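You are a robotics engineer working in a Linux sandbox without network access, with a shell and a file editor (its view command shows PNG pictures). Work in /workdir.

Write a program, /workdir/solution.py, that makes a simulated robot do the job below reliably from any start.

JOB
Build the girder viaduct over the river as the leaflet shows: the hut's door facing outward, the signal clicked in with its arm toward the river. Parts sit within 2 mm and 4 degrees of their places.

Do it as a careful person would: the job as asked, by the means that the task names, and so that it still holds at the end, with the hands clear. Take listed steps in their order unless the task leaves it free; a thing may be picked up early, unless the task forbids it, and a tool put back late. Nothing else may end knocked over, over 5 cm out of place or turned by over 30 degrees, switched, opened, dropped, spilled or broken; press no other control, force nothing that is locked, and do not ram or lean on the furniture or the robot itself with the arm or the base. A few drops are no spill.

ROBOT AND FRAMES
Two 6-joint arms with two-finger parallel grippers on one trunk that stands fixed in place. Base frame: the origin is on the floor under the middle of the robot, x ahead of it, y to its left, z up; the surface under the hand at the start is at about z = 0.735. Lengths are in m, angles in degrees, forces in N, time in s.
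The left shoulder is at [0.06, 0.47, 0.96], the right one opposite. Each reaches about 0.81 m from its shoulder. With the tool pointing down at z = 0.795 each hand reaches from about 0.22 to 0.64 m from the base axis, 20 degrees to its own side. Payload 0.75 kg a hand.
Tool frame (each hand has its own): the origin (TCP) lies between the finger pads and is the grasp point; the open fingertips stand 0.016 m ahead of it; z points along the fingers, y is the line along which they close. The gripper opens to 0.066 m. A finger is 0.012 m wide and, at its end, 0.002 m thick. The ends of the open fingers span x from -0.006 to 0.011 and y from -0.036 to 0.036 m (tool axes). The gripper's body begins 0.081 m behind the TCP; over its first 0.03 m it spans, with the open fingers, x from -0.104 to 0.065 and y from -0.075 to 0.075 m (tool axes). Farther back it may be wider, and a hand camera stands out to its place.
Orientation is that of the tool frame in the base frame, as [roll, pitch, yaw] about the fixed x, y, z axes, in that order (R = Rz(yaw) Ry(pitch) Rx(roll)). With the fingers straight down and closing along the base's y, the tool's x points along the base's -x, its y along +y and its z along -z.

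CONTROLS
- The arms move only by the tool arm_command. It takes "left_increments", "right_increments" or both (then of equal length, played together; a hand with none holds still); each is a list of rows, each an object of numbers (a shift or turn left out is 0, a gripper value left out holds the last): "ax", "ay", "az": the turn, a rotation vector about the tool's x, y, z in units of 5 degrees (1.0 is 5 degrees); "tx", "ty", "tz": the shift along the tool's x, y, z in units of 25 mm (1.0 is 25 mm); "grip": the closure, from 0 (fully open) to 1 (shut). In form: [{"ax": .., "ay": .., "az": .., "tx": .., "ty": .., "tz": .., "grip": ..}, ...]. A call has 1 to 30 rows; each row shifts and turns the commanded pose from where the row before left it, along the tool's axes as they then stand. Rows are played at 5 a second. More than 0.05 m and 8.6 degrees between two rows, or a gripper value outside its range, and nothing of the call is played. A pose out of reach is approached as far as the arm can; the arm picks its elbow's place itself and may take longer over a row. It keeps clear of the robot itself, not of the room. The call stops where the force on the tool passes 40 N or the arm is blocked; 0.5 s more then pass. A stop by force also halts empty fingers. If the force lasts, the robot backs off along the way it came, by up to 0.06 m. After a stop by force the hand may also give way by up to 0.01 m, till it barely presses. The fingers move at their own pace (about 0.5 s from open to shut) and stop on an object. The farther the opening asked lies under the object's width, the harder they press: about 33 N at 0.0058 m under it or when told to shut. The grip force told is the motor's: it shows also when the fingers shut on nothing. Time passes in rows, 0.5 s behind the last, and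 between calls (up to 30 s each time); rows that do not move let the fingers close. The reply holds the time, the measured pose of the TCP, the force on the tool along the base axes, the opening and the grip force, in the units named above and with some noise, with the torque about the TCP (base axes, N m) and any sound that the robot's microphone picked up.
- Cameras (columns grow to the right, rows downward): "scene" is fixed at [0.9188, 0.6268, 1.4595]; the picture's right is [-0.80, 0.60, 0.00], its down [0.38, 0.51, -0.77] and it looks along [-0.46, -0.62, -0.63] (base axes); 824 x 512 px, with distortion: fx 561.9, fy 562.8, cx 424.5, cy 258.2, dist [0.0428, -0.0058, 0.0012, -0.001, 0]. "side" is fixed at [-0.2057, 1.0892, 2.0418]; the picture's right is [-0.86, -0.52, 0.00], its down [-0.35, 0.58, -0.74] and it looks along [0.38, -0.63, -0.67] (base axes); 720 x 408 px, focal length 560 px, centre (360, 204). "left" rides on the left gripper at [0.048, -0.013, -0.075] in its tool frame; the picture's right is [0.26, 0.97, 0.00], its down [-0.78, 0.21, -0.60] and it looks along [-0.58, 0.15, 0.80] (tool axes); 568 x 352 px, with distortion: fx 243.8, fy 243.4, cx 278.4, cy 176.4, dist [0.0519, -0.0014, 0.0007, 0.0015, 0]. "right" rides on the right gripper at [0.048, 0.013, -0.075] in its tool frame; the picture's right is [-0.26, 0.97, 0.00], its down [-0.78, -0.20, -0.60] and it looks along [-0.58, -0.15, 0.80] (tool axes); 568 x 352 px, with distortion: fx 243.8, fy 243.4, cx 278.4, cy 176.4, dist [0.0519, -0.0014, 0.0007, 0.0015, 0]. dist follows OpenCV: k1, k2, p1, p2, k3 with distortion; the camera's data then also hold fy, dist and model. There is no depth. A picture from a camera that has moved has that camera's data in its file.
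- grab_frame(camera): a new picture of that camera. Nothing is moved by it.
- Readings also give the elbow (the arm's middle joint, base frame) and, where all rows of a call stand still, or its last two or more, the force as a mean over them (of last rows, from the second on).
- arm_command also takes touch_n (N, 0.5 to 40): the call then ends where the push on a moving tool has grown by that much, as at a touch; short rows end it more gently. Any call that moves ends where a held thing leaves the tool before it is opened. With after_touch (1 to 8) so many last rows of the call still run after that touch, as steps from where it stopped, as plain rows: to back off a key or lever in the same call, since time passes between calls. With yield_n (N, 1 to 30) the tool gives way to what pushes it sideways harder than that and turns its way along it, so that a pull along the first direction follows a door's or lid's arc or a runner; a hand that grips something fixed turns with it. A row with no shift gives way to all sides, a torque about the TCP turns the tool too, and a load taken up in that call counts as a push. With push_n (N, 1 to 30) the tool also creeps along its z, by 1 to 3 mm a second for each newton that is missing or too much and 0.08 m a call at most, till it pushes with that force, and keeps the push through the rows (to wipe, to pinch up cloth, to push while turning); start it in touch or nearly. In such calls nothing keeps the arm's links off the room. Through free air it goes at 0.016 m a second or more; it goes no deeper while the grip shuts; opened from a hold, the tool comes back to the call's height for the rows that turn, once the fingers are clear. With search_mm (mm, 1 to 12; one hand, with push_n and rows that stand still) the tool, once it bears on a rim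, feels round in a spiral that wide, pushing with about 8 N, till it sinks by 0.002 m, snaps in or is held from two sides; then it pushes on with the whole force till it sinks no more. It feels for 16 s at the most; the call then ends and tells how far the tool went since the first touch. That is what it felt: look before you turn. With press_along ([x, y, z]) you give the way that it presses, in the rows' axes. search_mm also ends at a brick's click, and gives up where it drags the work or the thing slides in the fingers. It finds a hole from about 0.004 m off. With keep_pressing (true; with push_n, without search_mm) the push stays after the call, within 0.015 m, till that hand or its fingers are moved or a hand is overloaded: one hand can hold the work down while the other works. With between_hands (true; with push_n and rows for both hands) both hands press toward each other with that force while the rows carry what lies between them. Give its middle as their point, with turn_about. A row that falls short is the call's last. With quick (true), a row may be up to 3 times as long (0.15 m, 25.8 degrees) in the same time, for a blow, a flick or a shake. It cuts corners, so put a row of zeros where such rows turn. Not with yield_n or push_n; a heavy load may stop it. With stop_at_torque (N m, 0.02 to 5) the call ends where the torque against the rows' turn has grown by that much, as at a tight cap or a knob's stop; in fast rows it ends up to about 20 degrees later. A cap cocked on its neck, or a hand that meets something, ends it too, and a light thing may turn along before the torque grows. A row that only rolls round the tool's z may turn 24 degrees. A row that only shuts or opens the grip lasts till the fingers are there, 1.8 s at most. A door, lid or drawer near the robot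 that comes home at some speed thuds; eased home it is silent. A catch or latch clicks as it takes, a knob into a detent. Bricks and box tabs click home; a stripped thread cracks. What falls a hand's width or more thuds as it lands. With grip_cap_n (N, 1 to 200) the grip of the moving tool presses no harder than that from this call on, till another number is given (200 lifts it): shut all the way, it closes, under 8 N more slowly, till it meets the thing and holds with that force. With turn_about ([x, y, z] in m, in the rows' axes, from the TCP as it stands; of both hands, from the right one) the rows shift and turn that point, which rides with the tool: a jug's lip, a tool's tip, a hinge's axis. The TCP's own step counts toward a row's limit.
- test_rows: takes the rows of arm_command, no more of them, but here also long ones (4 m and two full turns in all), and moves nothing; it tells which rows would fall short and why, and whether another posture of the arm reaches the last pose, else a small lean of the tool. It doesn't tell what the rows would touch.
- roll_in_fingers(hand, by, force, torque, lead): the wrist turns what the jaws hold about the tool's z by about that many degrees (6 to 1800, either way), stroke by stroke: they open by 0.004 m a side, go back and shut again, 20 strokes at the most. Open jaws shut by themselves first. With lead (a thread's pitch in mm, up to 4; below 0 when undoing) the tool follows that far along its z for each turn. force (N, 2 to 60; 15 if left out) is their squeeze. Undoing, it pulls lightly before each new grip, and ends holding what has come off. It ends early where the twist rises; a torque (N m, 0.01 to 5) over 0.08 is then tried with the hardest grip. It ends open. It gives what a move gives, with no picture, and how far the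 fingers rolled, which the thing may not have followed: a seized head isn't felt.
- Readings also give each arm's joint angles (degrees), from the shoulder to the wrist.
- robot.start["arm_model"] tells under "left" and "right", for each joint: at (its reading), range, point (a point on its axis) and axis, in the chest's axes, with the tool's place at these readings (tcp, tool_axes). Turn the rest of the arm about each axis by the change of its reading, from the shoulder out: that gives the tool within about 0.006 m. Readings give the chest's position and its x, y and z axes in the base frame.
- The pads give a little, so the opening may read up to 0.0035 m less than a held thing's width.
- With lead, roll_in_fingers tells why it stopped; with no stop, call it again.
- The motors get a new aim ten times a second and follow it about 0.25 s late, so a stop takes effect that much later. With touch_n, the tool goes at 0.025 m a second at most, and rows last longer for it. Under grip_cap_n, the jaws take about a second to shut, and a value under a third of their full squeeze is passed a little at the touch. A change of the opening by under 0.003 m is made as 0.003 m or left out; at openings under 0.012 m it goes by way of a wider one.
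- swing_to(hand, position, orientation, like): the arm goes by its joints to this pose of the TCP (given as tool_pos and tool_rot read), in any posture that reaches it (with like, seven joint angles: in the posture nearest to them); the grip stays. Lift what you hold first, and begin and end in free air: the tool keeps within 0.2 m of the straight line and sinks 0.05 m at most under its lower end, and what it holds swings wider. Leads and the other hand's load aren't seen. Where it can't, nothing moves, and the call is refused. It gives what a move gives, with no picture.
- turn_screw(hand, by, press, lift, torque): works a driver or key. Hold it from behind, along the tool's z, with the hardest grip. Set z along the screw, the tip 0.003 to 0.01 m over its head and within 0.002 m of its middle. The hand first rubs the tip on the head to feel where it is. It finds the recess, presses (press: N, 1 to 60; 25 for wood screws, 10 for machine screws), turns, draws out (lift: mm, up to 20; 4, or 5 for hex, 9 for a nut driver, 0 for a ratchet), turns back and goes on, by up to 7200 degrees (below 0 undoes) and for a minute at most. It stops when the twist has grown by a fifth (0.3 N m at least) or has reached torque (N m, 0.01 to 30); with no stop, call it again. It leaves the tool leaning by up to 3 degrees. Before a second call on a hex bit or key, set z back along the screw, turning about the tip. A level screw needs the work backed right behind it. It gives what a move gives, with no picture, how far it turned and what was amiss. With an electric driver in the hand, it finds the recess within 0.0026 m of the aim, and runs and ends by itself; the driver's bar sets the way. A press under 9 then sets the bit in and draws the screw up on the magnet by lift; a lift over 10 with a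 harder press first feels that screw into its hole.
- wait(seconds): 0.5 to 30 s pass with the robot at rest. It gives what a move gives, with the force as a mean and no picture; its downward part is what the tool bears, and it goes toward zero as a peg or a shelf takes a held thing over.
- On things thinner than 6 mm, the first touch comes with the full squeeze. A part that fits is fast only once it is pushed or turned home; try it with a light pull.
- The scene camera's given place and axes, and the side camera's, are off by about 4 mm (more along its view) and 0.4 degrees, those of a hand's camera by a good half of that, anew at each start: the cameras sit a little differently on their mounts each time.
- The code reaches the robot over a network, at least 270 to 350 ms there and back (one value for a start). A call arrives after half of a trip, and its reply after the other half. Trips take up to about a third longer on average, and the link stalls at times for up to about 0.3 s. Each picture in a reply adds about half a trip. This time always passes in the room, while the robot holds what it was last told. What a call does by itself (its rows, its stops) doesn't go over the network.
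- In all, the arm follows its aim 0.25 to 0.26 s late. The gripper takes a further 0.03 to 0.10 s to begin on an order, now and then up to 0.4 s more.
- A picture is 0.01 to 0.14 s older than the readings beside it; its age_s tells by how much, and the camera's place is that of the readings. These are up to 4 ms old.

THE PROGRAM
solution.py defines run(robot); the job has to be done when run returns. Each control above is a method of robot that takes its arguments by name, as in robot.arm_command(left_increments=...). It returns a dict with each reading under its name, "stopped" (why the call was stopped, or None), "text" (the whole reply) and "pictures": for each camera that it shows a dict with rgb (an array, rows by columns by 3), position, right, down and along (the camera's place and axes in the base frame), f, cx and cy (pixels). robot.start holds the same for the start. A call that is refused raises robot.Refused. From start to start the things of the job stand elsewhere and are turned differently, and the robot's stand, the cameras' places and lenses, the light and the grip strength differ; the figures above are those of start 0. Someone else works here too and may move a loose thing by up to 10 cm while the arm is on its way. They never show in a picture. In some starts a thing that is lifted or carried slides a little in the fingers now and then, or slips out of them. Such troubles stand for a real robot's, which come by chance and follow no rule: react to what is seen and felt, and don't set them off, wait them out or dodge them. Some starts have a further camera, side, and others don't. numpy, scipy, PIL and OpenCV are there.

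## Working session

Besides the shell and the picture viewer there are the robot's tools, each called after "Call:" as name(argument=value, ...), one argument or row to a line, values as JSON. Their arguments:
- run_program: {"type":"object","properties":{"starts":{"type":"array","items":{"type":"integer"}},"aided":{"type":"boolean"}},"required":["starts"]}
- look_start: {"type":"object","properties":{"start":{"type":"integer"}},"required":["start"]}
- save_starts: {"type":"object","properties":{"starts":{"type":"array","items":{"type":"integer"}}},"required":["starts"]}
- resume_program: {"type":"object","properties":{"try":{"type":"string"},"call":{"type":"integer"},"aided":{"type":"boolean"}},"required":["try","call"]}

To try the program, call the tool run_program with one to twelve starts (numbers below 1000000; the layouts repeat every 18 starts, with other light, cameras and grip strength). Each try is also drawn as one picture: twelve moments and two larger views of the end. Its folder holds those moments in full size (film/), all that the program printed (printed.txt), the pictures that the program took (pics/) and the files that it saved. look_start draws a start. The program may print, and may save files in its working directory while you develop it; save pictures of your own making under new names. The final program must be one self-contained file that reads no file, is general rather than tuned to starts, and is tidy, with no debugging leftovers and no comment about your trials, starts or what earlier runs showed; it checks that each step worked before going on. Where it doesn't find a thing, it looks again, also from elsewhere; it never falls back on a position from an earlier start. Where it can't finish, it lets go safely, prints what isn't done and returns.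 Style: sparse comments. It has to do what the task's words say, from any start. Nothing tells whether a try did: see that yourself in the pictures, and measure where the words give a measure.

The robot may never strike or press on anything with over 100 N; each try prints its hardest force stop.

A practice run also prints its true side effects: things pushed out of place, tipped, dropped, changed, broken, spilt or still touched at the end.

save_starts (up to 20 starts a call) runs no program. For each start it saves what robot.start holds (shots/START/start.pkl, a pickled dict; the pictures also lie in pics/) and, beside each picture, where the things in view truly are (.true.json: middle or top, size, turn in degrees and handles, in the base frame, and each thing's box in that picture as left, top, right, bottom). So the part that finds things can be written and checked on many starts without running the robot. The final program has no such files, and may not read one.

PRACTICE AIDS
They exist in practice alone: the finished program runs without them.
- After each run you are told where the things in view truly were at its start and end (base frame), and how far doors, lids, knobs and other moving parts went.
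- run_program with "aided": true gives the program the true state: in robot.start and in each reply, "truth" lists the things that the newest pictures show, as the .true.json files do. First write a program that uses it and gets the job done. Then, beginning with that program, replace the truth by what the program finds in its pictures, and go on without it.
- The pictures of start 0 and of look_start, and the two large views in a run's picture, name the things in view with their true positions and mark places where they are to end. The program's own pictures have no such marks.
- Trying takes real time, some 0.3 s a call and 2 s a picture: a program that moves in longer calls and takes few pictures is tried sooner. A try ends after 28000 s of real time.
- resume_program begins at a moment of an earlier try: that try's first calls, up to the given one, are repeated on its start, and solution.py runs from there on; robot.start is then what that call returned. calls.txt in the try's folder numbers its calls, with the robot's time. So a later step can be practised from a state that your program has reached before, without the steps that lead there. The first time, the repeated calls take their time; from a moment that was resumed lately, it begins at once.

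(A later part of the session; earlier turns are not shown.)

```bash
cd /workdir && cat src/g_world.py src/h_space.py
```

```text
# ---------------------------------------------------------------- the world, as a Kalman filter

SLACK = np.array([0.03, 0.03, 0.04, 0.06, 0.06, 0.1]) * DEG
SEEN, SURE = 0.42, 0.55  # shares of its edges that a thing must show to be followed, and to be relied on
ENOUGH = 9  # edge points needed to tell either way
PLAY = {kind: spread((0.6, 0.6, 0.25), (0.4, 0.4, 0.6)) if "deck" in kind else spread((0.4, 0.4, 0.2), (0.6, 0.6, 0.4))
        if "girder" in kind else spread(0.18, (0.2, 0.2, 0.5)) for kind in KIT}  # of a part in its seat


class Body(Rigid):
    def __init__(self, kind, local=None, arm=None, model=None):
        super().__init__(local, arm)
        self.kind, self.model = kind, model or MODELS[kind]
        self.step = None  # of the leaflet, once it is built in
        self.last = None  # where it was when it went missing
        self.unwanted = False  # to be laid aside
        self.failures, self.excused = [], 0
        self.misses = 0  # pictures in a row that did not show it where it is thought to be
        self.suspect = False  # built in, but a picture has spoken against that since it was last verified
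        self.eyes = []  # where it was last looked at from
        self.support = None  # in the last picture, if that could tell


class World:
    """Estimates the arms' errors, the cameras' places and the things' poses together."""

    def __init__(self, start):
        self.rng = np.random.default_rng(0)
        self.P = np.zeros((0, 0))
        self.rigids = []
        self.arms = {hand: Arm(hand, start) for hand in HANDS}
        self.cameras, self.jaws = {}, {}
        for hand, arm in self.arms.items():
            arm.slot = self.extend(np.diag(np.r_[np.array([1, 1, 1, 3, 3, 4.5]) * DEG, SLACK] ** 2))
            self.add(arm.base, spread((8, 8, 3), (0.4, 0.4, 0.1)))
            self.cameras[hand] = self.add(arm.camera, self.mounting(arm.camera, 2, 0.25))
            self.jaws[hand] = [self.add(Body("finger", T, arm, FINGERS[s]), spread(0.25, 0.5))
                               for s in SIDES for T in [frame(None, (0, s * arm.width / 2, 0))]]
        for name in set(start["pictures"]) - set(HANDS):
            camera = Rigid(given_pose(start["pictures"][name]))
            self.cameras[name] = self.add(camera, self.mounting(camera, 4, 0.45))
        self.river, self.board = (self.add(Body(kind), np.zeros((6, 6))) for kind in ("river scene", "board"))
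        self.parts = [self.add(Body(kind), np.zeros((6, 6))) for kind, count in KIT.items() for _ in range(count)]

    @staticmethod
    def mounting(camera, mm, deg):
        turn = twice(camera.local[:3, :3])
        return turn @ spread((mm, mm, 2 * mm), deg) @ turn.T

    def extend(self, cov):
        n = len(self.P)
        self.P = np.pad(self.P, (0, len(cov)))
        self.P[n:, n:] = cov
        return slice(n, len(self.P))

    def add(self, rigid, cov):
        rigid.slot = self.extend(cov)
        self.rigids.append(rigid)
        return rigid

    def bodies(self):
        return [b for b in [self.river, self.board] + self.parts if b.local is not None]

    def still_life(self, without=()):
        posed = [(b.model, b.pose) for b in self.bodies() if not b.arm and b not in without]
        return posed + ([] if self.board.local is None else [(MODELS["leaflet"], self.board.pose)])

    def moving(self, camera):
        posed = [(b.model, b.pose) for b in self.parts if b.arm]
        return posed + [solid for hand, arm in self.arms.items() for solid in arm.solids(hand == camera)]

    def tool_motion(self, arm):
        A = np.zeros((6, len(self.P)))
        A[:, arm.slot] = np.tile(arm.jacobian(), 2)
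        A[:, arm.base.slot] = carry(arm.pose()[:3, 3] - arm.base.local[:3, 3])
        return A

    def motion(self, rigid):
        """The nudge of this pose for each change of the state."""
        A, turn = np.zeros((6, len(self.P))), np.eye(6)
        if rigid.arm:
            tool = rigid.arm.pose()
            A, turn = carry(rigid.pose[:3, 3] - tool[:3, 3]) @ self.tool_motion(rigid.arm), twice(tool[:3, :3])
        A[:, rigid.slot] = turn
        return A

    def relative(self, rigid, other):
        return self.motion(rigid) - carry(rigid.pose[:3, 3] - other.pose[:3, 3]) @ self.motion(other)

    def doubt(self, body, other=None):
        """How far this body's ends may be from where they are thought to be, against the river or another thing."""
        A = self.relative(body, other or self.river)
        variance = np.diag(A @ self.P @ A.T)
        return np.sqrt(variance[:3].sum() + variance[3:].sum() * min(body.model.radius, 60) ** 2 / 2)

    def shift(self, dx):
        for arm in self.arms.values():
            arm.bias, arm.slack = np.array([arm.bias, arm.slack]) + dx[arm.slot].reshape(2, 6)
        for rigid in self.rigids:
            if rigid.local is not None:
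                rigid.local = nudged(rigid.local, dx[rigid.slot])

    def redefine(self, rigid, A, cov):
        """Makes this pose's error A times the state's, plus fresh noise."""
        F = np.eye(len(self.P))
        F[rigid.slot] = A
        self.P = F @ self.P @ F.T
        self.P[rigid.slot, rigid.slot] += cov

    def put(self, body, pose, cov, beside=None):
        body.local, body.arm = pose, None
        A = carry(pose[:3, 3] - beside.pose[:3, 3]) @ self.motion(beside) if beside else 0
        self.redefine(body, A, cov)

    def loosen(self, body, mm, deg):
        """Allows for a slide and a turn of about this much; a held part turns most easily about the pinch."""
        if body.arm:
            C, twist = carry(body.local[:3, 3] - PINCH), min(deg / 4, 1)
            self.P[body.slot, body.slot] += C @ spread((mm, min(mm / 4, 0.4), mm), (twist, deg, twist)) @ C.T
        else:
            self.P[body.slot, body.slot] += spread((mm, mm, mm / 2), (deg / 2, deg / 2, deg))

    def misfit(self, body, step):
        """How far a part is off this step's place, 1 being as much as is safe, and the nearest right pose."""
        kind, place = LEAFLET[step]
        seats = self.river.pose @ place @ TWINS[kind]
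        errors = [max(np.linalg.norm(d[:3]) / 1.8, np.linalg.norm(d[3:]) / (3.5 * DEG)) for d in (offset(T, body.pose) for T in seats)]
        return min(errors), seats[np.argmin(errors)]

    def settle(self, body, kept):
        """Draws a built part toward its seat, in which it has a little play."""
        seat = self.misfit(body, body.step)[1]
        body.local = nudged(seat, kept * offset(seat, body.local))
        self.redefine(body, self.motion(body) - (1 - kept) * self.relative(body, self.river), (1 - kept ** 2) * PLAY[body.kind])

    def lose(self, body):
        body.last, body.step, body.misses, body.unwanted = body.pose[:3, 3], None, 0, False
        if body.arm:
            body.arm.held = None
        body.local = body.arm = None

    def attach(self, body, arm, grasp):
        """Notes that the fingers have centred and squared this part."""
        local = inv(arm.pose()) @ body.pose
        if body.arm:
            body.arm.held = None
        pinch = apply(local @ grasp, PINCH[None])[0]
        turn = np.cross(local[:3, :3] @ grasp[:3, 1], (0, 1, 0))
        C = carry(local[:3, 3] - pinch)
        body.local, body.arm = nudged(local, C @ np.r_[0, -pinch[1], 0, turn]), arm
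        arm.held, arm.gripped = body, arm.width
        self.redefine(body, 0, C @ spread((1, 0.5, 1), (1.5, 2, 1)) @ C.T)

    def jolt(self):
        """Allows for the board having been pushed a little, with all that is on it."""
        G = np.zeros((len(self.P), 6))
        for body in self.bodies():
            if not body.arm:
                G[body.slot] = carry(body.pose[:3, 3] - self.river.pose[:3, 3])
        self.P += G @ spread((1.5, 1.5, 0), (0, 0, 0.2)) @ G.T

    def read(self, reply):
        """Takes in the motors' readings; what is loose in a joint changes as that joint moves."""
        for arm in self.arms.values():
            before = arm.joints
            arm.read(reply)
            kept = np.exp(-np.abs(arm.joints - before) / (25 * DEG))
            k = np.arange(arm.slot.start + 6, arm.slot.stop)
            self.P[k] *= kept[:, None]
            self.P[:, k] *= kept
            self.P[k, k] += SLACK ** 2 * (1 - kept ** 2)
            arm.slack = arm.slack * kept

    def sight(self, view, camera, bodies):
        eye = self.cameras[camera]
        view.pose = eye.pose
        stage = Stage(view, self.still_life() + self.moving(camera))
        seen = [(b, Edges(stage, b.model, b.pose)) for b in bodies]
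        return [(b, edges, self.relative(b, eye)) for b, edges in seen if len(edges) > 2]

    def fit(self, sightings, total, widths):
        """The change of state that fits these edges, when the state has already been changed by total."""
        dx, H = np.zeros(len(self.P)), 0
        for width in widths:
            H, g = np.zeros_like(self.P), np.zeros(len(self.P))
            for _, edges, A in sightings:
                weight, target = edges.information(edges.jacobian @ (A @ dx), width)
                own = edges.jacobian.T @ (edges.jacobian * weight[:, None])
                blunt = np.linalg.inv(np.eye(6) + own @ spread(0.04, 0.03))
                H += A.T @ (blunt @ own @ A)
                g += A.T @ (blunt @ (edges.jacobian.T @ (weight * target)))
            dx = np.linalg.solve(np.eye(len(H)) + self.P @ H, self.P @ g - total)
        return dx, H

    def track(self, view, camera, bodies, least=SEEN):
        """Fits these bodies to a picture; tells the share of their edges found, or None if too few are in view."""
        sightings = self.sight(view, camera, bodies)
        if sum(edges.contrast.sum() for _, edges, _ in sightings) < ENOUGH:
            return None
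        body, edges, A = max(sightings, key=lambda s: len(s[1]))
        cov = A @ self.P @ A.T + spread(0.01, 0.01)
        wander = np.sqrt(np.mean(np.concatenate([((e.jacobian @ (B @ self.P @ B.T)) * e.jacobian).sum(1)
                                                 for _, e, B in sightings])))
        starts = [np.zeros(6)]
        if wander > 1.1:
            starts = sweep([s[1] for s in sightings], body.pose[:3, 3], cov, self.rng)[0][:3]
        results = []
        for d in starts:
            total = self.P @ A.T @ np.linalg.solve(cov, d)
            self.shift(total)
            for reach, widths in ((4, (1.8, 1.4, 1.1)), (2.5, (1, 0.8, 0.7)))[int(wander < 0.5):]:
                seen = [(b, e.measure(reach), B) for b, e, B in self.sight(view, camera, bodies)]
                dx, H = self.fit(seen, total, widths)
                self.shift(dx)
                total = total + dx
            shares = np.array([(e.support(e.jacobian @ (B @ dx)), e.contrast.sum()) for _, e, B in seen]).reshape(-1, 2)
            share = shares[:, 0] @ shares[:, 1] / (shares[:, 1].sum() + 1e-9)
            strain = (A @ total) @ np.linalg.solve(cov, A @ total)
            results.append((share - 0.002 * strain, share, total, H, seen, shares))
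            self.shift(-total)
        _, share, total, H, seen, shares = max(results, key=lambda r: r[0])
        for (b, _, _), (own, mass) in zip(seen, shares):
            b.support = own if mass >= ENOUGH else None
        if share >= least:
            self.shift(total)
            self.P = np.linalg.solve(np.eye(len(H)) + self.P @ H, self.P)
            self.P = (self.P + self.P.T) / 2
        view.pose = self.cameras[camera].pose
        return share

    def observe(self, view, camera, focus=None):
        """Takes in a picture: first the things that are well known, then the others one by one."""
        bodies = self.bodies()
        for b in bodies:
            b.support = None
            if b.step is not None:
                self.settle(b, 0.9)
            elif b is not self.river:
                self.loosen(b, 0.02, 0.02)
        firm = [b for b in bodies if not b.arm and self.doubt(b) < 1]
        share = self.track(view, camera, firm)
        for b in bodies:
            if b not in firm:
                self.track(view, camera, [b])
        for b in self.parts:
            if b.local is not None and b.support is not None and camera in HANDS:
                self.question(view, camera, b, b is focus)
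                b.suspect |= b.step is not None and (share or 0) > 0.6 and self.amiss(b)
        return share

    def amiss(self, body):
        """Whether the last picture spoke against this built part sitting in its place."""
        return body.misses > 0 or self.misfit(body, body.step)[0] > 0.75

    def question(self, view, camera, body, keenly):
        """Tries other poses for a part that does not show well, and counts the pictures that speak against it."""
        built, odd = body.step is not None, False
        if body.support < ((0.4, 0.62), (0.5, 0.8))[built][keenly]:
            odd = self.rethink(view, camera, body, body.local, 0.15 - keenly * (0.05 if built else 0.1), keenly)
        if keenly and body.arm:
            for turn in np.outer((15, 30, 45, 60, 80), SIDES).ravel():
                if body.support < SURE:
                    R = rot(1, turn * DEG)
                    self.rethink(view, camera, body, frame(R, PINCH - R @ PINCH) @ body.local, 0.1)
        elif keenly and body.kind == "hut":
            odd |= self.rethink(view, camera, body, body.local @ frame(rot(2, np.pi)), 0.03)
        if keenly and not built and "deck" in body.kind:
            self.count_sleepers(view, camera, body)
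        body.misses = body.misses + 1 if body.support < 0.33 or odd and (built or not keenly) else 0

    def count_sleepers(self, view, camera, body):
        """Shifts a deck along itself if its pattern has been matched one sleeper off."""
        support, shares = body.support, []
        guesses = body.local @ frame(None, np.outer((0, -PITCH, PITCH), (1, 0, 0)))
        for body.local in guesses:
            shares.append(self.track(view, camera, [body], np.inf) or 0)
        k = np.argmax(np.add(shares, (0.004, 0, 0)))
        body.local, body.support = guesses[k], shares[k] if k else support
        if k:
            LOG("   sleepers", shares)  #dev
            self.loosen(body, 0.5, 0.5)

    def rethink(self, view, camera, body, guess, gain, adopt=True):
        """Tells whether another pose near the guess fits the picture better by this much; a loose part may adopt it."""
        before = self.P.copy(), body.local, body.support
        least = max(body.support + gain, SURE)
        body.local = guess
        self.loosen(body, 5, 12 if body.arm else 6)
        better = (self.track(view, camera, [body], least) or 0) >= least and body.support is not None
        LOG("   rethought", body.kind, body.step, before[2], body.support, degs(offset(before[1], body.local))) if better else None  #dev
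        if body.step is not None:
            better = better and self.misfit(body, body.step)[0] > 1.1
        if body.step is not None or not (better and adopt):
            self.P, body.local, body.support = before
        return better


# ---------------------------------------------------------------- free space

CELL, CORNER, CELLS = 1.5, np.array([0.0, -900.0]), (732, 1200)
MARGINS = np.array([1.5, 3, 6, 12, 24, 48])
HEADROOM = np.array([0.8, 2, 5, 10, 20, 40])


def studs(solids, spacing):
    """Points on the faces of these solids, about so far apart."""
    points = []
    for v in solids:
        sizes = [np.linalg.norm(v[EDGES[k:k + 4, 0]] - v[EDGES[k:k + 4, 1]], axis=1).max() for k in (0, 4, 8)]
        t = np.array(list(itertools.product(*(np.linspace(0, 1, int(size / spacing) + 2) for size in sizes))))
        t = t[(t % 1 == 0).any(1)]
        points.append(np.where(CORNERS, t[:, None], 1 - t[:, None]).prod(2) @ v)
    points = np.concatenate(points)
    return points[np.unique(np.round(points / (0.4 * spacing)), axis=0, return_index=True)[1]]


def depth_in(solids, points):
    """How deep each point lies in these solids; outside, at most minus its distance."""
    normals, offsets = planes_of(solids)
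    flat = points.reshape(-1, 3)
    depth = np.full(len(flat), -1e9)
    for n, d in zip(normals, offsets):
        depth = np.maximum(depth, (d - flat @ n.T).min(1))
    return depth.reshape(points.shape[:-1])


FINGER_STUDS = {s: (studs(FINGERS[s].solids[:1], 5), studs(FINGERS[s].solids[1:], 11)) for s in SIDES}
PALM_STUDS = {hand: studs(PALMS[hand].solids, 17) for hand in HANDS}
PART_STUDS = {kind: studs(MODELS[kind].solids, 8) for kind in KIT}
PADDED = {  # what is thin enough to pass between these points
    MODELS["signal"]: Model([(box(16, 16, (0, 118)), "black"), (box((-28, 13), (-9, 4), (90, 102)), "black")])}


def probe(hand, width, load=None):
    """Points of a gripper and of its load in the tool's frame, and the number of the margin that each needs."""
    groups = [(points + (0, s * width / 2, 0), level) for s in SIDES for level, points in enumerate(FINGER_STUDS[s])]
    groups.append((PALM_STUDS[hand], 2))
    if load is not None:
        groups.append((apply(load[1], PART_STUDS[load[0]]), 0))
    return np.concatenate([g[0] for g in groups]), np.concatenate([np.full(len(g[0]), g[1]) for g in groups])


def stamp(height, model, T):
    normals = model.normals @ T[:3, :3].T
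    for corners, n, d in zip(apply(T, model.solids), normals, model.offsets + normals @ T[:3, 3]):
        low = np.clip((corners.min(0)[:2] - CORNER) / CELL - 1, 0, CELLS).astype(int)
        high = np.clip((corners.max(0)[:2] - CORNER) / CELL + 2, 0, CELLS).astype(int)
        x, y = (CORNER[k] + CELL * (np.arange(low[k], high[k]) + 0.5) for k in (0, 1))
        up = np.where(np.abs(n[:, 2]) < 1e-3, 1e-3, n[:, 2])
        d = d + 0.5 * (1 - np.abs(up))
        z = ((d[:, None] - n[:, :1] * x)[:, :, None] - (n[:, 1:2] * y)[:, None]) / up[:, None, None]
        top = np.minimum(z[up > 0].min(0), corners[:, 2].max())
        patch = height[low[0]:high[0], low[1]:high[1]]
        np.maximum(patch, np.where(top >= z[up < 0].max(0), top, 0), out=patch)


class Terrain:
    """The height of all that is on the table, widened by each of the margins."""

    def __init__(self, ground, posed):
        height = ground.copy()
        for model, T in posed:
            stamp(height, PADDED.get(model, model), T)
        self.bare, layers = height, []
        for grow in np.diff(np.r_[0, MARGINS]) / CELL:
            shape = (cv2.MORPH_ELLIPSE, (int(2 * grow) + 1,) * 2) if grow < 5 else (cv2.MORPH_RECT, (int(1.8 * grow) | 1,) * 2)
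            layers.append(cv2.dilate(layers[-1] if layers else height, cv2.getStructuringElement(*shape)))
        self.layers = np.array(layers)

    @staticmethod
    def cells(points):
        return tuple(np.clip((points[..., k] - CORNER[k]) / CELL, 0, CELLS[k] - 1).astype(int) for k in (0, 1))

    def room(self, poses, points, levels):
        """How far these points could sink at each pose before one of them comes within its margin of something."""
        levels = np.minimum(levels, len(MARGINS) - 1)
        points = apply(np.float32(poses), np.float32(points))
        return (points[..., 2] - HEADROOM[levels] - self.layers[(levels, *self.cells(points))]).min(-1)
```

```bash
cd /workdir && cat src/i_rig.py
```

```text
# ---------------------------------------------------------------- moving and looking

ROW = ("tx", "ty", "tz", "ax", "ay", "az")
PARKED = np.array([0, -25, 100, 0, 80, 0]) * DEG


class Trouble(Exception):
    """A step could not be done as planned."""


def eased(count):
    return (1 - np.cos(np.pi * np.arange(1, count + 1) / count)) / 2


def pace(a, b):
    """Rows needed between two postures at a moderate speed."""
    T = forward(a + (b - a) * np.linspace(0, 1, 5)[:, None])
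    length = np.linalg.norm(np.diff(T[:, :3, 3], axis=0), axis=1).max()
    angle = np.linalg.norm(logm(np.swapaxes(T[:-1, :3, :3], 1, 2) @ T[1:, :3, :3]), axis=1).max()
    return int(max(4 * length / 18, 4 * angle / (4 * DEG), np.abs(b - a).max() / (6 * DEG))) + 2


def joined(postures):
    return np.concatenate([a + (b - a) * eased(pace(a, b))[:, None] for a, b in zip(postures, postures[1:])])


class Rig:
    """Drives the arms and takes the pictures, keeping the world's estimate up to date."""

    def __init__(self, robot):
        self.robot, self.world = robot, World(robot.start)
        self.arms = self.world.arms
        self.lenses = {hand: View(robot.start["pictures"][hand]) for hand in HANDS}
        self.spotter, self.snapped = None, False
        self.clock = 0
        self.clutter = self.fixtures = np.full(CELLS, TABLE, np.float32)
        self.fixtures[:int(170 / CELL)] = 850  # the robot's own stand
        for arm in self.arms.values():
            stamp(self.fixtures, COLUMN, frame(None, arm.shoulder))

    def other(self, arm):
        return self.arms[HANDS[arm.hand == "left"]]

    def terrain(self, without=(), extra=()):
        return Terrain(self.clutter, self.world.still_life(without) + list(extra))

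    def read(self, reply):
        self.world.read(reply)
        self.clock = reply.get("clock", self.clock)
        heard = str(reply.get("heard"))
        self.snapped = (self.snapped or "snap" in heard or "click" in heard) and "pop" not in heard
        LOG("HEARD", reply["heard"]) if reply.get("heard") else None  #dev
        for arm in self.arms.values():
            if arm.held and arm.width < arm.gripped / 2:
                kind = arm.held.kind
                self.world.lose(arm.held)
                raise Trouble("the %s slipped out of the %s hand" % (kind, arm.hand))

    def command(self, arm, aims, grip=None):
        """Plays these joint aims, one to a row."""
        aims = bent(aims, LOWEST[2] - 2 * DEG)
        for first in range(0, len(aims), 30):
            poses = forward(np.r_[[arm.aim], aims[first:first + 30]])
            rows = [dict(zip(ROW, np.r_[D[:3, 3] / 25, logm(D[:3, :3]) / (5 * DEG)].tolist()))
                    for D in inv(poses[:-1]) @ poses[1:]]
            if grip is not None:
                rows[0]["grip"] = float(np.clip(1 - grip / OPEN, 0, 1))
            try:
                reply = self.robot.arm_command(**{arm.hand + "_increments": rows})
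            except self.robot.Refused as refusal:
                raise Trouble("the %s arm refuses: %s" % (arm.hand, refusal))
            why = reply["stopped"] or ("out of reach" if "out of reach" in reply["text"] else None)
            LOG("STOP", arm.hand, why, reply["text"].split("\n")[-1][:150]) if why else None  #dev
            try:
                self.read(reply)
            finally:
                arm.aim, arm.arrival = aims[first:first + 30][-1], arm.joints
                if why:
                    arm.aim, arm.drag = arm.joints, -SAG / STICTION
            if why:
                self.world.jolt()
                raise Trouble("the %s arm stopped: %s" % (arm.hand, why))

    def aims_for(self, arm, postures):
        """Aims that lead through these postures, making up for the friction of each joint that turns back."""
        if arm.free:
            arm.aim = arm.arrival + SAG + STICTION * arm.drag
        aims, arm.free = [], True
        for step, q in zip(np.diff(np.r_[[arm.joints], postures], axis=0), postures):
            arm.drag = np.clip(arm.drag + np.clip(step / (0.03 * DEG), -1, 1), -1, 1)
            aims.append(q + SAG + STICTION * arm.drag)
        return np.array(aims)

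    def follow(self, arm, postures, grip=None):
        self.command(arm, self.aims_for(arm, postures), grip)

    def blocked(self, arm, postures, terrain, shape, extra):
        """For each posture, whether the arm comes nearer to something than the margins, raised by extra, allow."""
        _, fore, _, tool = arm.frames(postures)
        extra = np.broadcast_to(extra, len(postures))[:, None]
        bad = terrain.room(tool, shape[0], shape[1] + extra) < 0
        axis = np.linspace(0, FORE, 6)[:, None] * (1, 0, 0)
        bad |= terrain.room(fore, axis, np.full(6, 5)) < 0
        if arm.held:  # keep it over the table, in case it should fall
            bad |= (apply(inv(self.world.board.pose), tool[:, :3, 3])[:, 1] < -205) & (extra[:, 0] > 2)
        other = self.other(arm)
        theirs = other.solids() + ([(other.held.model, other.held.pose)] if other.held else [])
        theirs = np.concatenate([apply(T, model.solids) for model, T in theirs])
        theirs = np.r_[theirs, theirs - other.dip * UP] if other.dip else theirs
        mine = np.concatenate([apply(tool, shape[0][::5]), apply(fore, axis)], 1)
        near = ((mine > theirs.min((0, 1)) - 70) & (mine < theirs.max((0, 1)) + 70)).all(2)
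        slack = np.full(near.shape, -1e9)
        slack[near] = depth_in(theirs, mine[near])
        slack[:, -6:] += 35
        return bad | (slack.max(1) > -3 - 9 * extra[:, 0])

    def route(self, arm, goal, terrain, shape):
        """The postures of a short way to the goal that keeps well clear of things, and more closely near its ends."""
        ends = arm.pose(np.array([arm.joints, goal]))

        def clear(a, b, most):
            q = a + (b - a) * np.linspace(0, 1, 3 * pace(a, b))[:, None]
            away = np.linalg.norm((arm.pose(q)[:, None] - ends) * (42, 42, 42, 1), axis=(2, 3)).min(1)
            extra = np.minimum(np.searchsorted((14, 30, 55), away), most)
            return not self.blocked(arm, q[away > 5], terrain, shape, extra[away > 5]).any()

        def exits(q, T, most):
            inward = unit((arm.base.local[:3, 3] - T[:3, 3]) * (1, 1, 0))
            moves = [h * UP + d * inward - b * T[:3, 2] for h in (0, 25, 55, 100, 160, 240)
                     for d, b in ((0, 0), (0, 45), (70, 0), (160, 0))][1:]
            postures = limited(arm.solve(np.array([shifted(T, m) for m in moves])))
            return [q] + [p for p in postures if clear(q, p, most)]

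        for most in (3, 2, 1, 0):
            if clear(arm.joints, goal, most):
                return [arm.joints, goal]
            pairs = list(itertools.product(exits(arm.joints, ends[0], most), exits(goal, ends[1], most)))
            ways = np.array([(arm.joints, a, b, goal) for a, b in pairs])
            lengths = np.linalg.norm(np.diff(arm.pose(ways)[..., :3, 3], axis=1), axis=2).sum(1)
            for way in ways[np.argsort(lengths)]:
                if clear(way[1], way[2], most):
                    return [q for k, q in enumerate(way) if k == 0 or (q != way[k - 1]).any()]
        return None

    def back_off(self, arm, distance):
        T = arm.pose()
        way = distance * (UP if arm.held else unit(0.3 * UP - T[:3, 2]))
        postures = arm.solve(np.array([shifted(T, way * t) for t in eased(2 + int(distance / 5))]))
        self.follow(arm, np.clip(bent(postures), np.minimum(LOWEST, arm.joints), np.maximum(HIGHEST, arm.joints)))

    def travel(self, arm, goal, terrain=None, grip=None):
        terrain = terrain or self.terrain()
        shape = probe(arm.hand, arm.width if grip is None else grip, arm.held and (arm.held.kind, arm.held.local))
        way = self.route(arm, goal, terrain, shape)
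        if not way and self.blocked(arm, arm.joints[None], terrain, shape, 1)[0]:
            self.back_off(arm, 35)
            way = self.route(arm, goal, terrain, shape)
        if not way:
            raise Trouble("no free way for the %s arm" % arm.hand)
        self.follow(arm, joined(way), grip)

    def park(self, arm):
        if arm is self.spotter:
            self.spotter = None
        if np.abs(arm.joints - PARKED).max() > 8 * DEG:
            self.travel(arm, PARKED)

    def picture(self, camera):
        self.read(self.robot.wait(seconds=0.5))
        return View(self.robot.grab_frame(camera=camera)["pictures"][camera])

    def look(self, camera, focus=None):
        view = self.picture(camera)
        before = inv(focus.arm.pose() if focus.arm else self.world.river.pose) @ focus.pose if focus else None  #dev
        view.camera, view.share = camera, self.world.observe(view, camera, focus)
        LOG("look", camera, view.share, *((focus.kind, focus.support, "moved", degs(offset(before, inv(focus.arm.pose() if focus.arm else self.world.river.pose) @ focus.pose))) if focus else ()), [(b.kind, round(float(b.support), 2)) for b in self.world.parts if b.local is not None and b.support is not None and b.support < 0.42] or "")  #dev
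        SHOW(self.world, view)  #dev
        if focus:
            focus.eyes = [view.pose[:3, 3]] + focus.eyes[:2]
        view.arms = self.world.moving(camera)
        view.joints = self.arms[camera].joints if camera in HANDS else None
        return view

    def restate(self, view):
        """Brings an older picture's pose up to what is now known of its camera and arm."""
        camera, old = self.world.cameras[view.camera], view.pose
        view.pose = camera.arm.pose(view.joints) @ camera.local if camera.arm else camera.pose
        if camera.arm:
            view.arms = [(model, view.pose @ inv(old) @ T) for model, T in view.arms]

    def viewpoints(self, arm, focus, distance, elevations, terrain, extra=3):
        """Free postures in which the hand's camera has the focus in the half of its picture that the fingers leave clear."""
        turn, dip, spin = np.array(list(itertools.product(range(0, 360, 20), elevations, range(0, 360, 30)))).T * DEG
        R = rot(2, turn) @ rot(1, np.pi / 2 + dip) @ rot(2, spin)
        q = arm.solve(frame(R @ rot(0, -15 * DEG), focus - distance * R[:, :, 2]) @ inv(arm.camera.local))
        q = q[(leeway(q) > 4 * DEG) & (np.abs(q[:, 3]) < 100 * DEG)]
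        return q[~self.blocked(arm, q, terrain, probe(arm.hand, arm.width), extra)] if len(q) else q

    def sightlines(self, arm, postures, points):
        """For each posture and point: pixels to the millimetre, zero if out of sight, and the direction of the look."""
        cameras = arm.pose(postures) @ arm.camera.local
        local = apply(inv(cameras), points)
        x, y = np.moveaxis(local[..., :2] / np.maximum(local[..., 2:], 1), -1, 0)
        shown = (np.abs(x) < 1) & (np.abs(y) < 0.62) & ((y < -0.08) | (np.abs(x) > 0.62))
        lines = points - cameras[:, None, :3, 3]
        return shown * 244 / np.linalg.norm(lines, axis=2), unit(lines)

    def vantages(self, arm, body, terrain):
        """Postures for a look at this part, each with the doubt that would be left after it."""
        world, view = self.world, self.lenses[arm.hand]
        focus = apply(body.pose, body.model.middle[None] * (1, 1, 0.6))[0]
        postures = np.concatenate([self.viewpoints(arm, focus, distance, (20, 35, 55), terrain) for distance in (150, 210, 280)])
        A = world.relative(body, world.river)
        known = np.linalg.inv(4 * A @ world.P @ A.T + spread(0.1, 0.1) * (1 if body.step is None else 100))
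        earlier = unit(np.reshape(body.eyes, (-1, 3)) - focus)
        scenery, options = world.still_life() + world.moving(arm.hand), []
        for q in postures[world.rng.permutation(len(postures))[:50]]:
            view.pose = arm.pose(q) @ arm.camera.local
            edges = Edges(Stage(view, scenery), body.model, body.pose)
            if edges.contrast.sum() > 2 * ENOUGH:
                J = edges.jacobian
                left = np.linalg.inv(known + J.T @ (J * edges.precision(0.7 * edges.contrast, 0.8)[:, None]))
                stale = np.exp((earlier @ unit(view.pose[:3, 3] - focus) - 1) / 0.1).sum()
                options.append((np.diag(left) @ (1, 1, 1, 900, 900, 900) * (1 + stale + 0.05 * np.abs(q - arm.joints).sum()), arm, q))
        return options

    def go_and_see(self, arms, body):
        """Takes one of these hands to where it sees this part well; gives that arm, if any can."""
        terrain = self.terrain()
        options = [option for arm in arms for option in self.vantages(arm, body, terrain)]
        for _, arm, q in sorted(options, key=lambda option: option[0])[:4]:
            if self.route(arm, q, terrain, probe(arm.hand, arm.width)):
                self.travel(arm, q, terrain)
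                return arm
        return None
```

```bash
cd /workdir && cat src/j_find.py
```

```text
# ---------------------------------------------------------------- finding the river scene

def grid(xs, ys, z):
    return np.stack(np.broadcast_arrays(xs[:, None], ys[None, :], z), -1).astype(float)


def river_guesses(view, cell=6):
    """Level poses at which a picture shows the river scene's pattern of grass and water."""
    span = np.arange(-35, 36) * cell
    xs, ys = np.arange(-100, 1200, cell), np.arange(-800, 800, cell)
    pixel, depth = view.project(grid(xs, ys, MAT + 25))
    shown = view.shows(pixel) & (depth > 50)
    tone = tone_of(view.colours(pixel))[..., 1:]
    tone = np.float32(np.clip(tone - np.median(tone[shown], 0), -0.6, 0.6) * shown[..., None])
    plan = grid(span, span, 0.0)
    model = MODELS["river scene"]
    top = model.skin_normal[:, 2] > 0.5
    nearest = np.linalg.norm(plan[:, :, None, :2] - model.skin[top, :2], axis=-1).argmin(-1)
    margin = np.max(np.abs(plan[..., :2]) - model.high[:2], -1)
    pattern = TONES[np.where(margin < 0, model.skin_material[top][nearest], MATERIALS.index("mat"))][..., 1:]
    pattern = np.float32((pattern - pattern[margin < 24].mean(0)) * (margin < 24)[..., None])
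    guesses = []
    for yaw in range(0, 360, 6):
        turned = cv2.warpAffine(pattern, cv2.getRotationMatrix2D((35, 35), yaw, 1), (71, 71))
        _, score, _, (j, i) = cv2.minMaxLoc(cv2.matchTemplate(tone, turned, cv2.TM_CCORR))
        guesses.append((score, frame(rot(2, yaw * DEG), (xs[i + 35], ys[j + 35], MAT))))
    scores = np.array([score for score, _ in guesses])
    peaks = np.nonzero((scores >= np.roll(scores, 1)) & (scores >= np.roll(scores, -1)))[0]
    return [guesses[k][1] for k in peaks[np.argsort(-scores[peaks])][:3]]


def lock_on_river(world, views):
    """Puts the river scene and its board where one of these pictures shows them best."""
    doubt = spread((25, 25, 0.3), (0.05, 0.05, 3))
    trials = []
    for camera, view in views.items():
        for rank, guess in enumerate(river_guesses(view)):
            world.put(world.river, guess, doubt)
            trials.append(((world.track(view, camera, [world.river], np.inf) or 0) - 0.04 * rank, camera, guess))
    for share, camera, guess in sorted(trials, key=lambda t: -t[0])[:2]:
        world.put(world.river, guess, doubt)
        if (world.track(views[camera], camera, [world.river]) or 0) > 0.66:
            world.put(world.board, world.river.pose, spread((0.4, 0.4, 0.02), (0.01, 0.01, 0.15)), world.river)
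            return True
    world.river.local = None
    return False


# ---------------------------------------------------------------- finding the parts

def likeness(tone, wanted, darker, lighter, slack):
    d = tone - wanted
    shade = np.maximum(np.maximum(d[..., 0] - lighter, -darker - d[..., 0]), 0)
    return np.exp(-0.5 * ((shade / 0.08) ** 2 + (d[..., 1] ** 2 + 0.6 * d[..., 2] ** 2) / slack ** 2))


class Clues:
    """Where a picture differs from what is known to be there, at half its size."""

    def __init__(self, world, view):
        self.view = view
        stage = self.stage = Stage(view, world.still_life() + view.arms)
        pixels = grid(np.arange(0.5, view.size[1], 2), np.arange(0.5, view.size[0], 2), 0)[..., 1::-1]
        shape = pixels.shape[:2]
        depth, solid, side = stage.cast(pixels.reshape(-1, 2))
        material, expected = stage.material[solid].reshape(shape), stage.tones(solid, side).reshape(shape + (3,))
        tone = tone_of(cv2.resize(cv2.GaussianBlur(view.rgb, (0, 0), 0.7), shape[::-1], interpolation=cv2.INTER_AREA))
        rays = view.rays(pixels.reshape(-1, 2)) @ view.pose[:3, :3].T
        reach = (view.pose[2, 3] - TABLE) / np.maximum(-rays[:, 2], 1e-3)
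        spot = apply(inv(world.board.pose), view.pose[:3, 3] + reach[:, None] * rays).reshape(shape + (3,))
        shown = view.shows(pixels)
        mat = (material == MATERIALS.index("mat")) & shown
        beyond = (material < 0) & ((np.abs(spot[..., 0]) > 750) | (spot[..., 1] < -232) | (spot[..., 1] > 450))
        table = (material < 0) & shown & ~beyond
        self.usable = mat.sum() > 500
        if not self.usable:
            return
        near = table & (np.abs(spot[..., 0]) < 520) & (spot[..., 1] > -215) & (spot[..., 1] < 330)
        cast = np.median(tone[mat], 0) - TONES[MATERIALS.index("mat")]
        tone -= cast
        wooden = near & (tone[..., 1] > 0) & (tone[..., 2] < -0.05)
        expected[table] = np.median(tone[wooden], 0) if wooden.sum() > 50 else TONES[MATERIALS.index("table")]
        rough = np.sqrt(cv2.blur(cv2.Laplacian(tone[..., 0], cv2.CV_32F) ** 2, (3, 3)))
        smooth = np.exp(-(np.maximum(rough / np.median(rough[mat | wooden]) - 1.8, 0) / 1.5) ** 2)
        ground = (mat | table) * likeness(tone, expected, 0.6, 0.5, 0.04) * smooth + 1e-3
        light = cv2.GaussianBlur(ground * (tone - expected)[..., 0], (0, 0), 14) / cv2.GaussianBlur(ground, (0, 0), 14)
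        tone[..., 0] -= np.clip(light, -0.6, 0.5)
        self.known = np.select([mat, table], [likeness(tone, expected, 0.22, 0.25, 0.028),
                                              likeness(tone, expected, 0.2, 0.2, 0.05) * (0.3 + 0.7 * smooth)],
                               likeness(tone, expected, 0.4, 0.4, 0.1))
        self.known[table & (view.rgb[view.index(pixels)].min(-1) > 200)] = 1
        blind = np.isin(material, [MATERIALS.index(name) for name in ("card", "finger")]) | beyond | ~shown
        self.blind = cv2.dilate(np.uint8(blind), np.ones((3, 3), np.uint8)) > 0
        self.depth = cv2.erode(np.float32(depth.reshape(shape)), np.ones((3, 3), np.uint8))
        self.tone, self.maps = tone, {}

    def evidence(self, kind):
        """From -1 to 1: whether each pixel shows a part of this kind rather than what is known."""
        if kind not in self.maps:
            like = np.sqrt(np.max([likeness(self.tone, TONES[m], 0.95, 0.3, 0.045 + 0.2 * np.linalg.norm(TONES[m, 1:]))
                                   for m in np.unique(MODELS[kind].skin_material)], 0))
            self.maps[kind] = np.float16((1 - self.known) * (1.2 * like - 0.2) + self.known * (0.5 * like - 0.9))
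        return self.maps[kind]

    def locate(self, points):
        """The place of each point in the maps, and the weight of the look at it: zero where it is hidden."""
        pixel, depth = self.view.project(points)
        rows, cols = self.view.index(pixel)
        at = np.int32(rows // 2 * self.depth.shape[1] + cols // 2)
        clear = (depth > 20) & (depth < self.depth.take(at) + 8) & ~self.blind.take(at)
        return at, clear * np.minimum(self.view.f / np.maximum(depth, 1), 1) ** 2


class Volume:
    """What several pictures tell about the space over a part of the table."""

    def __init__(self, clues, low, high, voxel=3.0):
        self.low, self.voxel = np.array(low, float), voxel
        self.axes = [np.arange(a, b, voxel) for a, b in zip(low, high)]
        self.shape = np.array([len(axis) for axis in self.axes])
        self.filled, self.seen = np.zeros((2, self.shape.prod()), np.float32)
        self.looks = []
        for k in np.array_split(np.arange(len(self.seen), dtype=np.int32), 1 + len(self.seen) // 40000):
            points = np.stack([axis[i] for axis, i in zip(self.axes, np.unravel_index(k, self.shape))], -1)
            at, weight = map(np.array, zip(*(c.locate(points) for c in clues)))
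            known = np.array([c.known.take(a) for c, a in zip(clues, at)])
            self.filled[k], self.seen[k] = (1 - 0.85 * known * (weight > 0)).prod(0), weight.sum(0)
            odd = (weight * known).sum(0) < 0.8 * self.seen[k]
            self.looks += [(c, k[use], a[use], np.float16(w[use])) for c, a, w in zip(clues, at, weight) for use in [odd & (w > 0)]]

    def evidence(self, kind):
        total = -0.7 * self.seen
        for c, k, at, weight in self.looks:
            total[k] += weight * (np.float32(c.evidence(kind).take(at)) + 0.7)
        return total / (self.seen + 0.05)

    def index(self, points):
        k = np.clip((points - self.low) / self.voxel + 0.5, 0, self.shape - 1).astype(np.int32)
        return (k[..., 0] * self.shape[1] + k[..., 1]) * self.shape[2] + k[..., 2]

    def hunches(self, kind, spots, count):
        """For each way of lying, the poses over these spots at which such a part best fills what is unexplained."""
        model, evidence, crowd = MODELS[kind], self.evidence(kind), self.filled * (self.seen > 0)
        halo = model.skin + 7 * model.skin_normal
        halo = halo[depth_in(model.solids, halo) < -5]
        found = []
        for n, (rest, tipping) in enumerate(RESTS[kind]):
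            inner, outer = apply(rest, model.skin[:70] - 1.5 * model.skin_normal[:70]), apply(rest, halo)
            outer = outer[outer[:, 2] > 2][:50]
            core = np.sort(inner[:, 2])[5:50:8, None] * UP
            first = evidence[self.index(spots[:, None] + core)].mean(1)
            likely = spots[np.argsort(-first)[:min(1200, (first > -0.15).sum())]]
            if not len(likely) or tipping < 6 * DEG and n != 1:
                continue
            step = min(15, 500 / model.radius)
            turns = rot(2, np.arange(0, 360 / (len(TWINS[kind]) if abs(rest[2, 2]) > 0.9 else 1), step) * DEG)
            score = np.array([evidence[self.index(likely[:, None] + inner @ R.T)].mean(1)
                              - 0.6 * crowd[self.index(likely[:, None] + outer @ R.T)].mean(1) for R in turns])
            best = score.max(0)
            for _ in range(count + 2):
                k = best.argmax()
                if best[k] < -0.3:
                    break
                yaws = [score[:, k].argmax()]
                for other in np.argsort(-score[:, k]):
                    if score[other, k] > best[k] - 0.12 and all(abs(other - y) % (len(turns) - 1) * step > 40 for y in yaws):
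                        yaws.append(other)
                found += [(score[y, k] - 0.03 * (n > 0), frame(turns[y], likely[k]) @ rest) for y in yaws[:4]]
                best[np.linalg.norm(likely - likely[k], axis=1) < 22] = -9
        return sorted(found, key=lambda f: -f[0])


def settled(kind, T, terrain):
    """This pose, lowered and tilted till the part lies on what is under it."""
    points, centre = apply(T, PART_STUDS[kind]), apply(T, FILLING[kind]).mean(0)
    points = points[points[:, 2] < points[:, 2].min() + 12]
    arm = points - centre
    lifts = np.c_[np.ones(len(arm)), arm[:, 1], -arm[:, 0]]
    best = linprog((1, 0, 0), -lifts, points[:, 2] - terrain.bare[terrain.cells(points)], bounds=[(-60, 60)] + 2 * [(-0.4, 0.4)])
    if best.x is None:
        return T
    return nudged(T, carry(T[:3, 3] - centre) @ np.r_[0, 0, best.x, 0])


class Fit:
    """A part laid on the edges in the pictures that show it best, and how well they bear it out."""

    def __init__(self, kind, T, clues, terrain, rng):
        self.kind, self.pose, self.merit, self.support, self.colour = kind, T, -1e9, 0, 0
        model = MODELS[kind]
        skin = model.skin[:150] - model.skin_normal[:150]
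        sights = sorted(clues, key=lambda c: -c.locate(apply(T, skin[:30]))[1].sum())[:4]
        points = apply(T, PART_STUDS[kind])
        ground = terrain.bare[terrain.cells(points)]
        cov = spread((3, 3, 0.5), (0.7, 0.7, 6))
        if np.ptp(ground) < 1 or abs(np.quantile(ground, 0.4) - MAT) < 0.5 and ground.max() < MAT + 7:
            T = shifted(T, (np.quantile(ground, 0.4) - points[:, 2].min()) * UP)
        else:
            T, cov = settled(kind, T, terrain), spread((3, 3, 2.5), (4, 4, 6))

        def edges():
            return [e for e in (Edges(Stage(c.view, [(model, T)], c.stage), model, T) for c in sights) if len(e)]

        groups = edges()
        if sum(map(len, groups)) < 20:
            return
        total = sweep(groups, T[:3, 3], cov, rng, 160)[0][0]
        T = nudged(T, total)
        for reach, widths in ((4, (1.8, 1.3)), (2.5, (1, 0.8))):
            groups, d = [e.measure(reach) for e in edges()], np.zeros(6)
            for width in widths:
                fits = [(e.jacobian, *e.information(e.jacobian @ d, width)) for e in groups]
                H = np.linalg.inv(cov) + sum(J.T @ (J * weight[:, None]) for J, weight, _ in fits)
                d = np.linalg.solve(H, sum(J.T @ (weight * target) for J, weight, target in fits) - np.linalg.solve(cov, total))
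            T, total = nudged(T, d), total + d
        mass = sum(e.contrast.sum() for e in groups)
        looks = [(c.evidence(kind).take(at), weight) for c in clues for at, weight in [c.locate(apply(T, skin))]]
        self.pose = T
        self.support = sum(e.match(e.jacobian @ d, 0.8)[0] @ e.contrast for e in groups) / (mass + 3)
        self.colour = sum(value @ weight for value, weight in looks) / (sum(weight.sum() for _, weight in looks) + 1)
        self.merit = (self.support - 0.45 + 0.25 * (self.colour - 0.3)) * np.sqrt(mass)

    def lookalikes(self):
        """Other poses that a picture could confuse with this one."""
        if "deck" in self.kind or "girder" in self.kind:
            return [self.pose @ frame(None, (s * 8, 0, 0)) for s in SIDES]
        centre = apply(self.pose, FILLING[self.kind]).mean(0)
        turns = range(45, 360, 45) if self.kind == "signal" else (90, 180, 270)
        poses = [frame(R, centre - R @ centre) @ self.pose for R in rot(2, np.array(turns) * DEG)]
        if self.pose[2, 2] < 0.7:
            poses += [self.pose @ frame(rot(2, turn * DEG)) for turn in (90, 180, 270)]
        return poses

    def overlaps(self, other):
        pairs = ((self, other), (other, self))
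        return np.linalg.norm((self.pose - other.pose)[:3, 3]) < 130 and any(
            (MODELS[a.kind].inside(apply(inv(a.pose) @ b.pose, FILLING[b.kind][:200])) >= 0).mean() > 0.15 for a, b in pairs)


def allot(fits, lost, found):
    """The best fits that do not overlap, one for each lost part at most."""
    chosen = {}
    for fit in sorted(fits, key=lambda f: -f.merit):
        body = next((b for b in lost if b.kind == fit.kind and b not in chosen), None)
        if body and fit.merit > 0 and not any(fit.overlaps(other) for other in found + list(chosen.values())):
            chosen[body] = fit
    return chosen


def find_parts(world, views, terrain, low, high, sure):
    """Looks between these corners for the parts whose places are not known; puts those that it is sure of, and gives the others' best fits."""
    clues = [c for c in (Clues(world, view) for view in views) if c.usable]
    lost = [b for b in world.parts if b.local is None]
    found = [b for b in world.parts if b.local is not None]
    volume = Volume(clues, (*low, TABLE + 1.5), (*high, MAT + 100))
    spots = grid(np.arange(low[0], high[0], 4), np.arange(low[1], high[1], 4), 0).reshape(-1, 3)
    spots = spots[apply(inv(world.board.pose), spots)[:, 1] > -228]
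    spots[:, 2] = cv2.erode(terrain.bare, np.ones((5, 5), np.uint8))[terrain.cells(spots)]
    fits = []
    for kind in dict.fromkeys(b.kind for b in lost):
        count = sum(b.kind == kind for b in lost)
        hunches = [T for _, T in volume.hunches(kind, spots, count)][:4 * count + (4 if len(lost) > 5 else 14)]
        if kind == "signal":
            hunches.append(world.board.pose @ frame(None, HOLDER))
        fits += [Fit(kind, T, clues, terrain, world.rng) for T in hunches]
    doubtful = list(allot(fits, lost, found).values())
    doubtful += [max(rivals, key=lambda f: f.merit) for kind in KIT for fit in doubtful if kind != fit.kind and kind[-4:] == fit.kind[-4:]
                 for rivals in [[f for f in fits if f.kind == kind and f.overlaps(fit)]] if rivals]
    for fit in doubtful:
        fits += [Fit(fit.kind, T, clues, terrain, world.rng) for T in fit.lookalikes()]
    chosen = allot(fits, lost, found)
    FITS[:] = [fits, chosen]  #dev
    for body, fit in chosen.items():
        if fit.support > sure and fit.colour > 0:
            world.put(body, fit.pose, spread(0.8, 1.2), world.river)
    return [fit for body, fit in chosen.items() if body.local is None]


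def strange_things(world, views):
    """A height map that takes any wide patch of the table which was not seen bare to be taken up by something."""
    points = grid(*(CORNER[k] + 4 * CELL * (np.arange(CELLS[k] // 4) + 0.5) for k in (0, 1)), TABLE + 1)
    bare, seen = np.zeros((2,) + points.shape[:2])
    for clue in (Clues(world, view) for view in views):
        if clue.usable:
            at, weight = clue.locate(points)
            bare += weight * clue.known.take(at)
            seen += weight
    local = apply(inv(world.board.pose), points)
    beside = (np.abs(local[..., 0]) > 385) & (local[..., 1] > -232)
    odd = np.uint8(beside & (bare < 0.3 * seen + 0.01))
    for body in world.parts:
        if body.local is not None:
            odd[tuple(cell // 4 for cell in Terrain.cells(apply(body.pose, FILLING[body.kind])))] = 0
    odd = cv2.morphologyEx(odd, cv2.MORPH_OPEN, cv2.getStructuringElement(cv2.MORPH_ELLIPSE, (7, 7)))
    odd = cv2.morphologyEx(odd, cv2.MORPH_CLOSE, cv2.getStructuringElement(cv2.MORPH_ELLIPSE, (7, 7)))
    return np.kron(odd, np.ones((4, 4), np.float32)) * (TABLE + 75)
```

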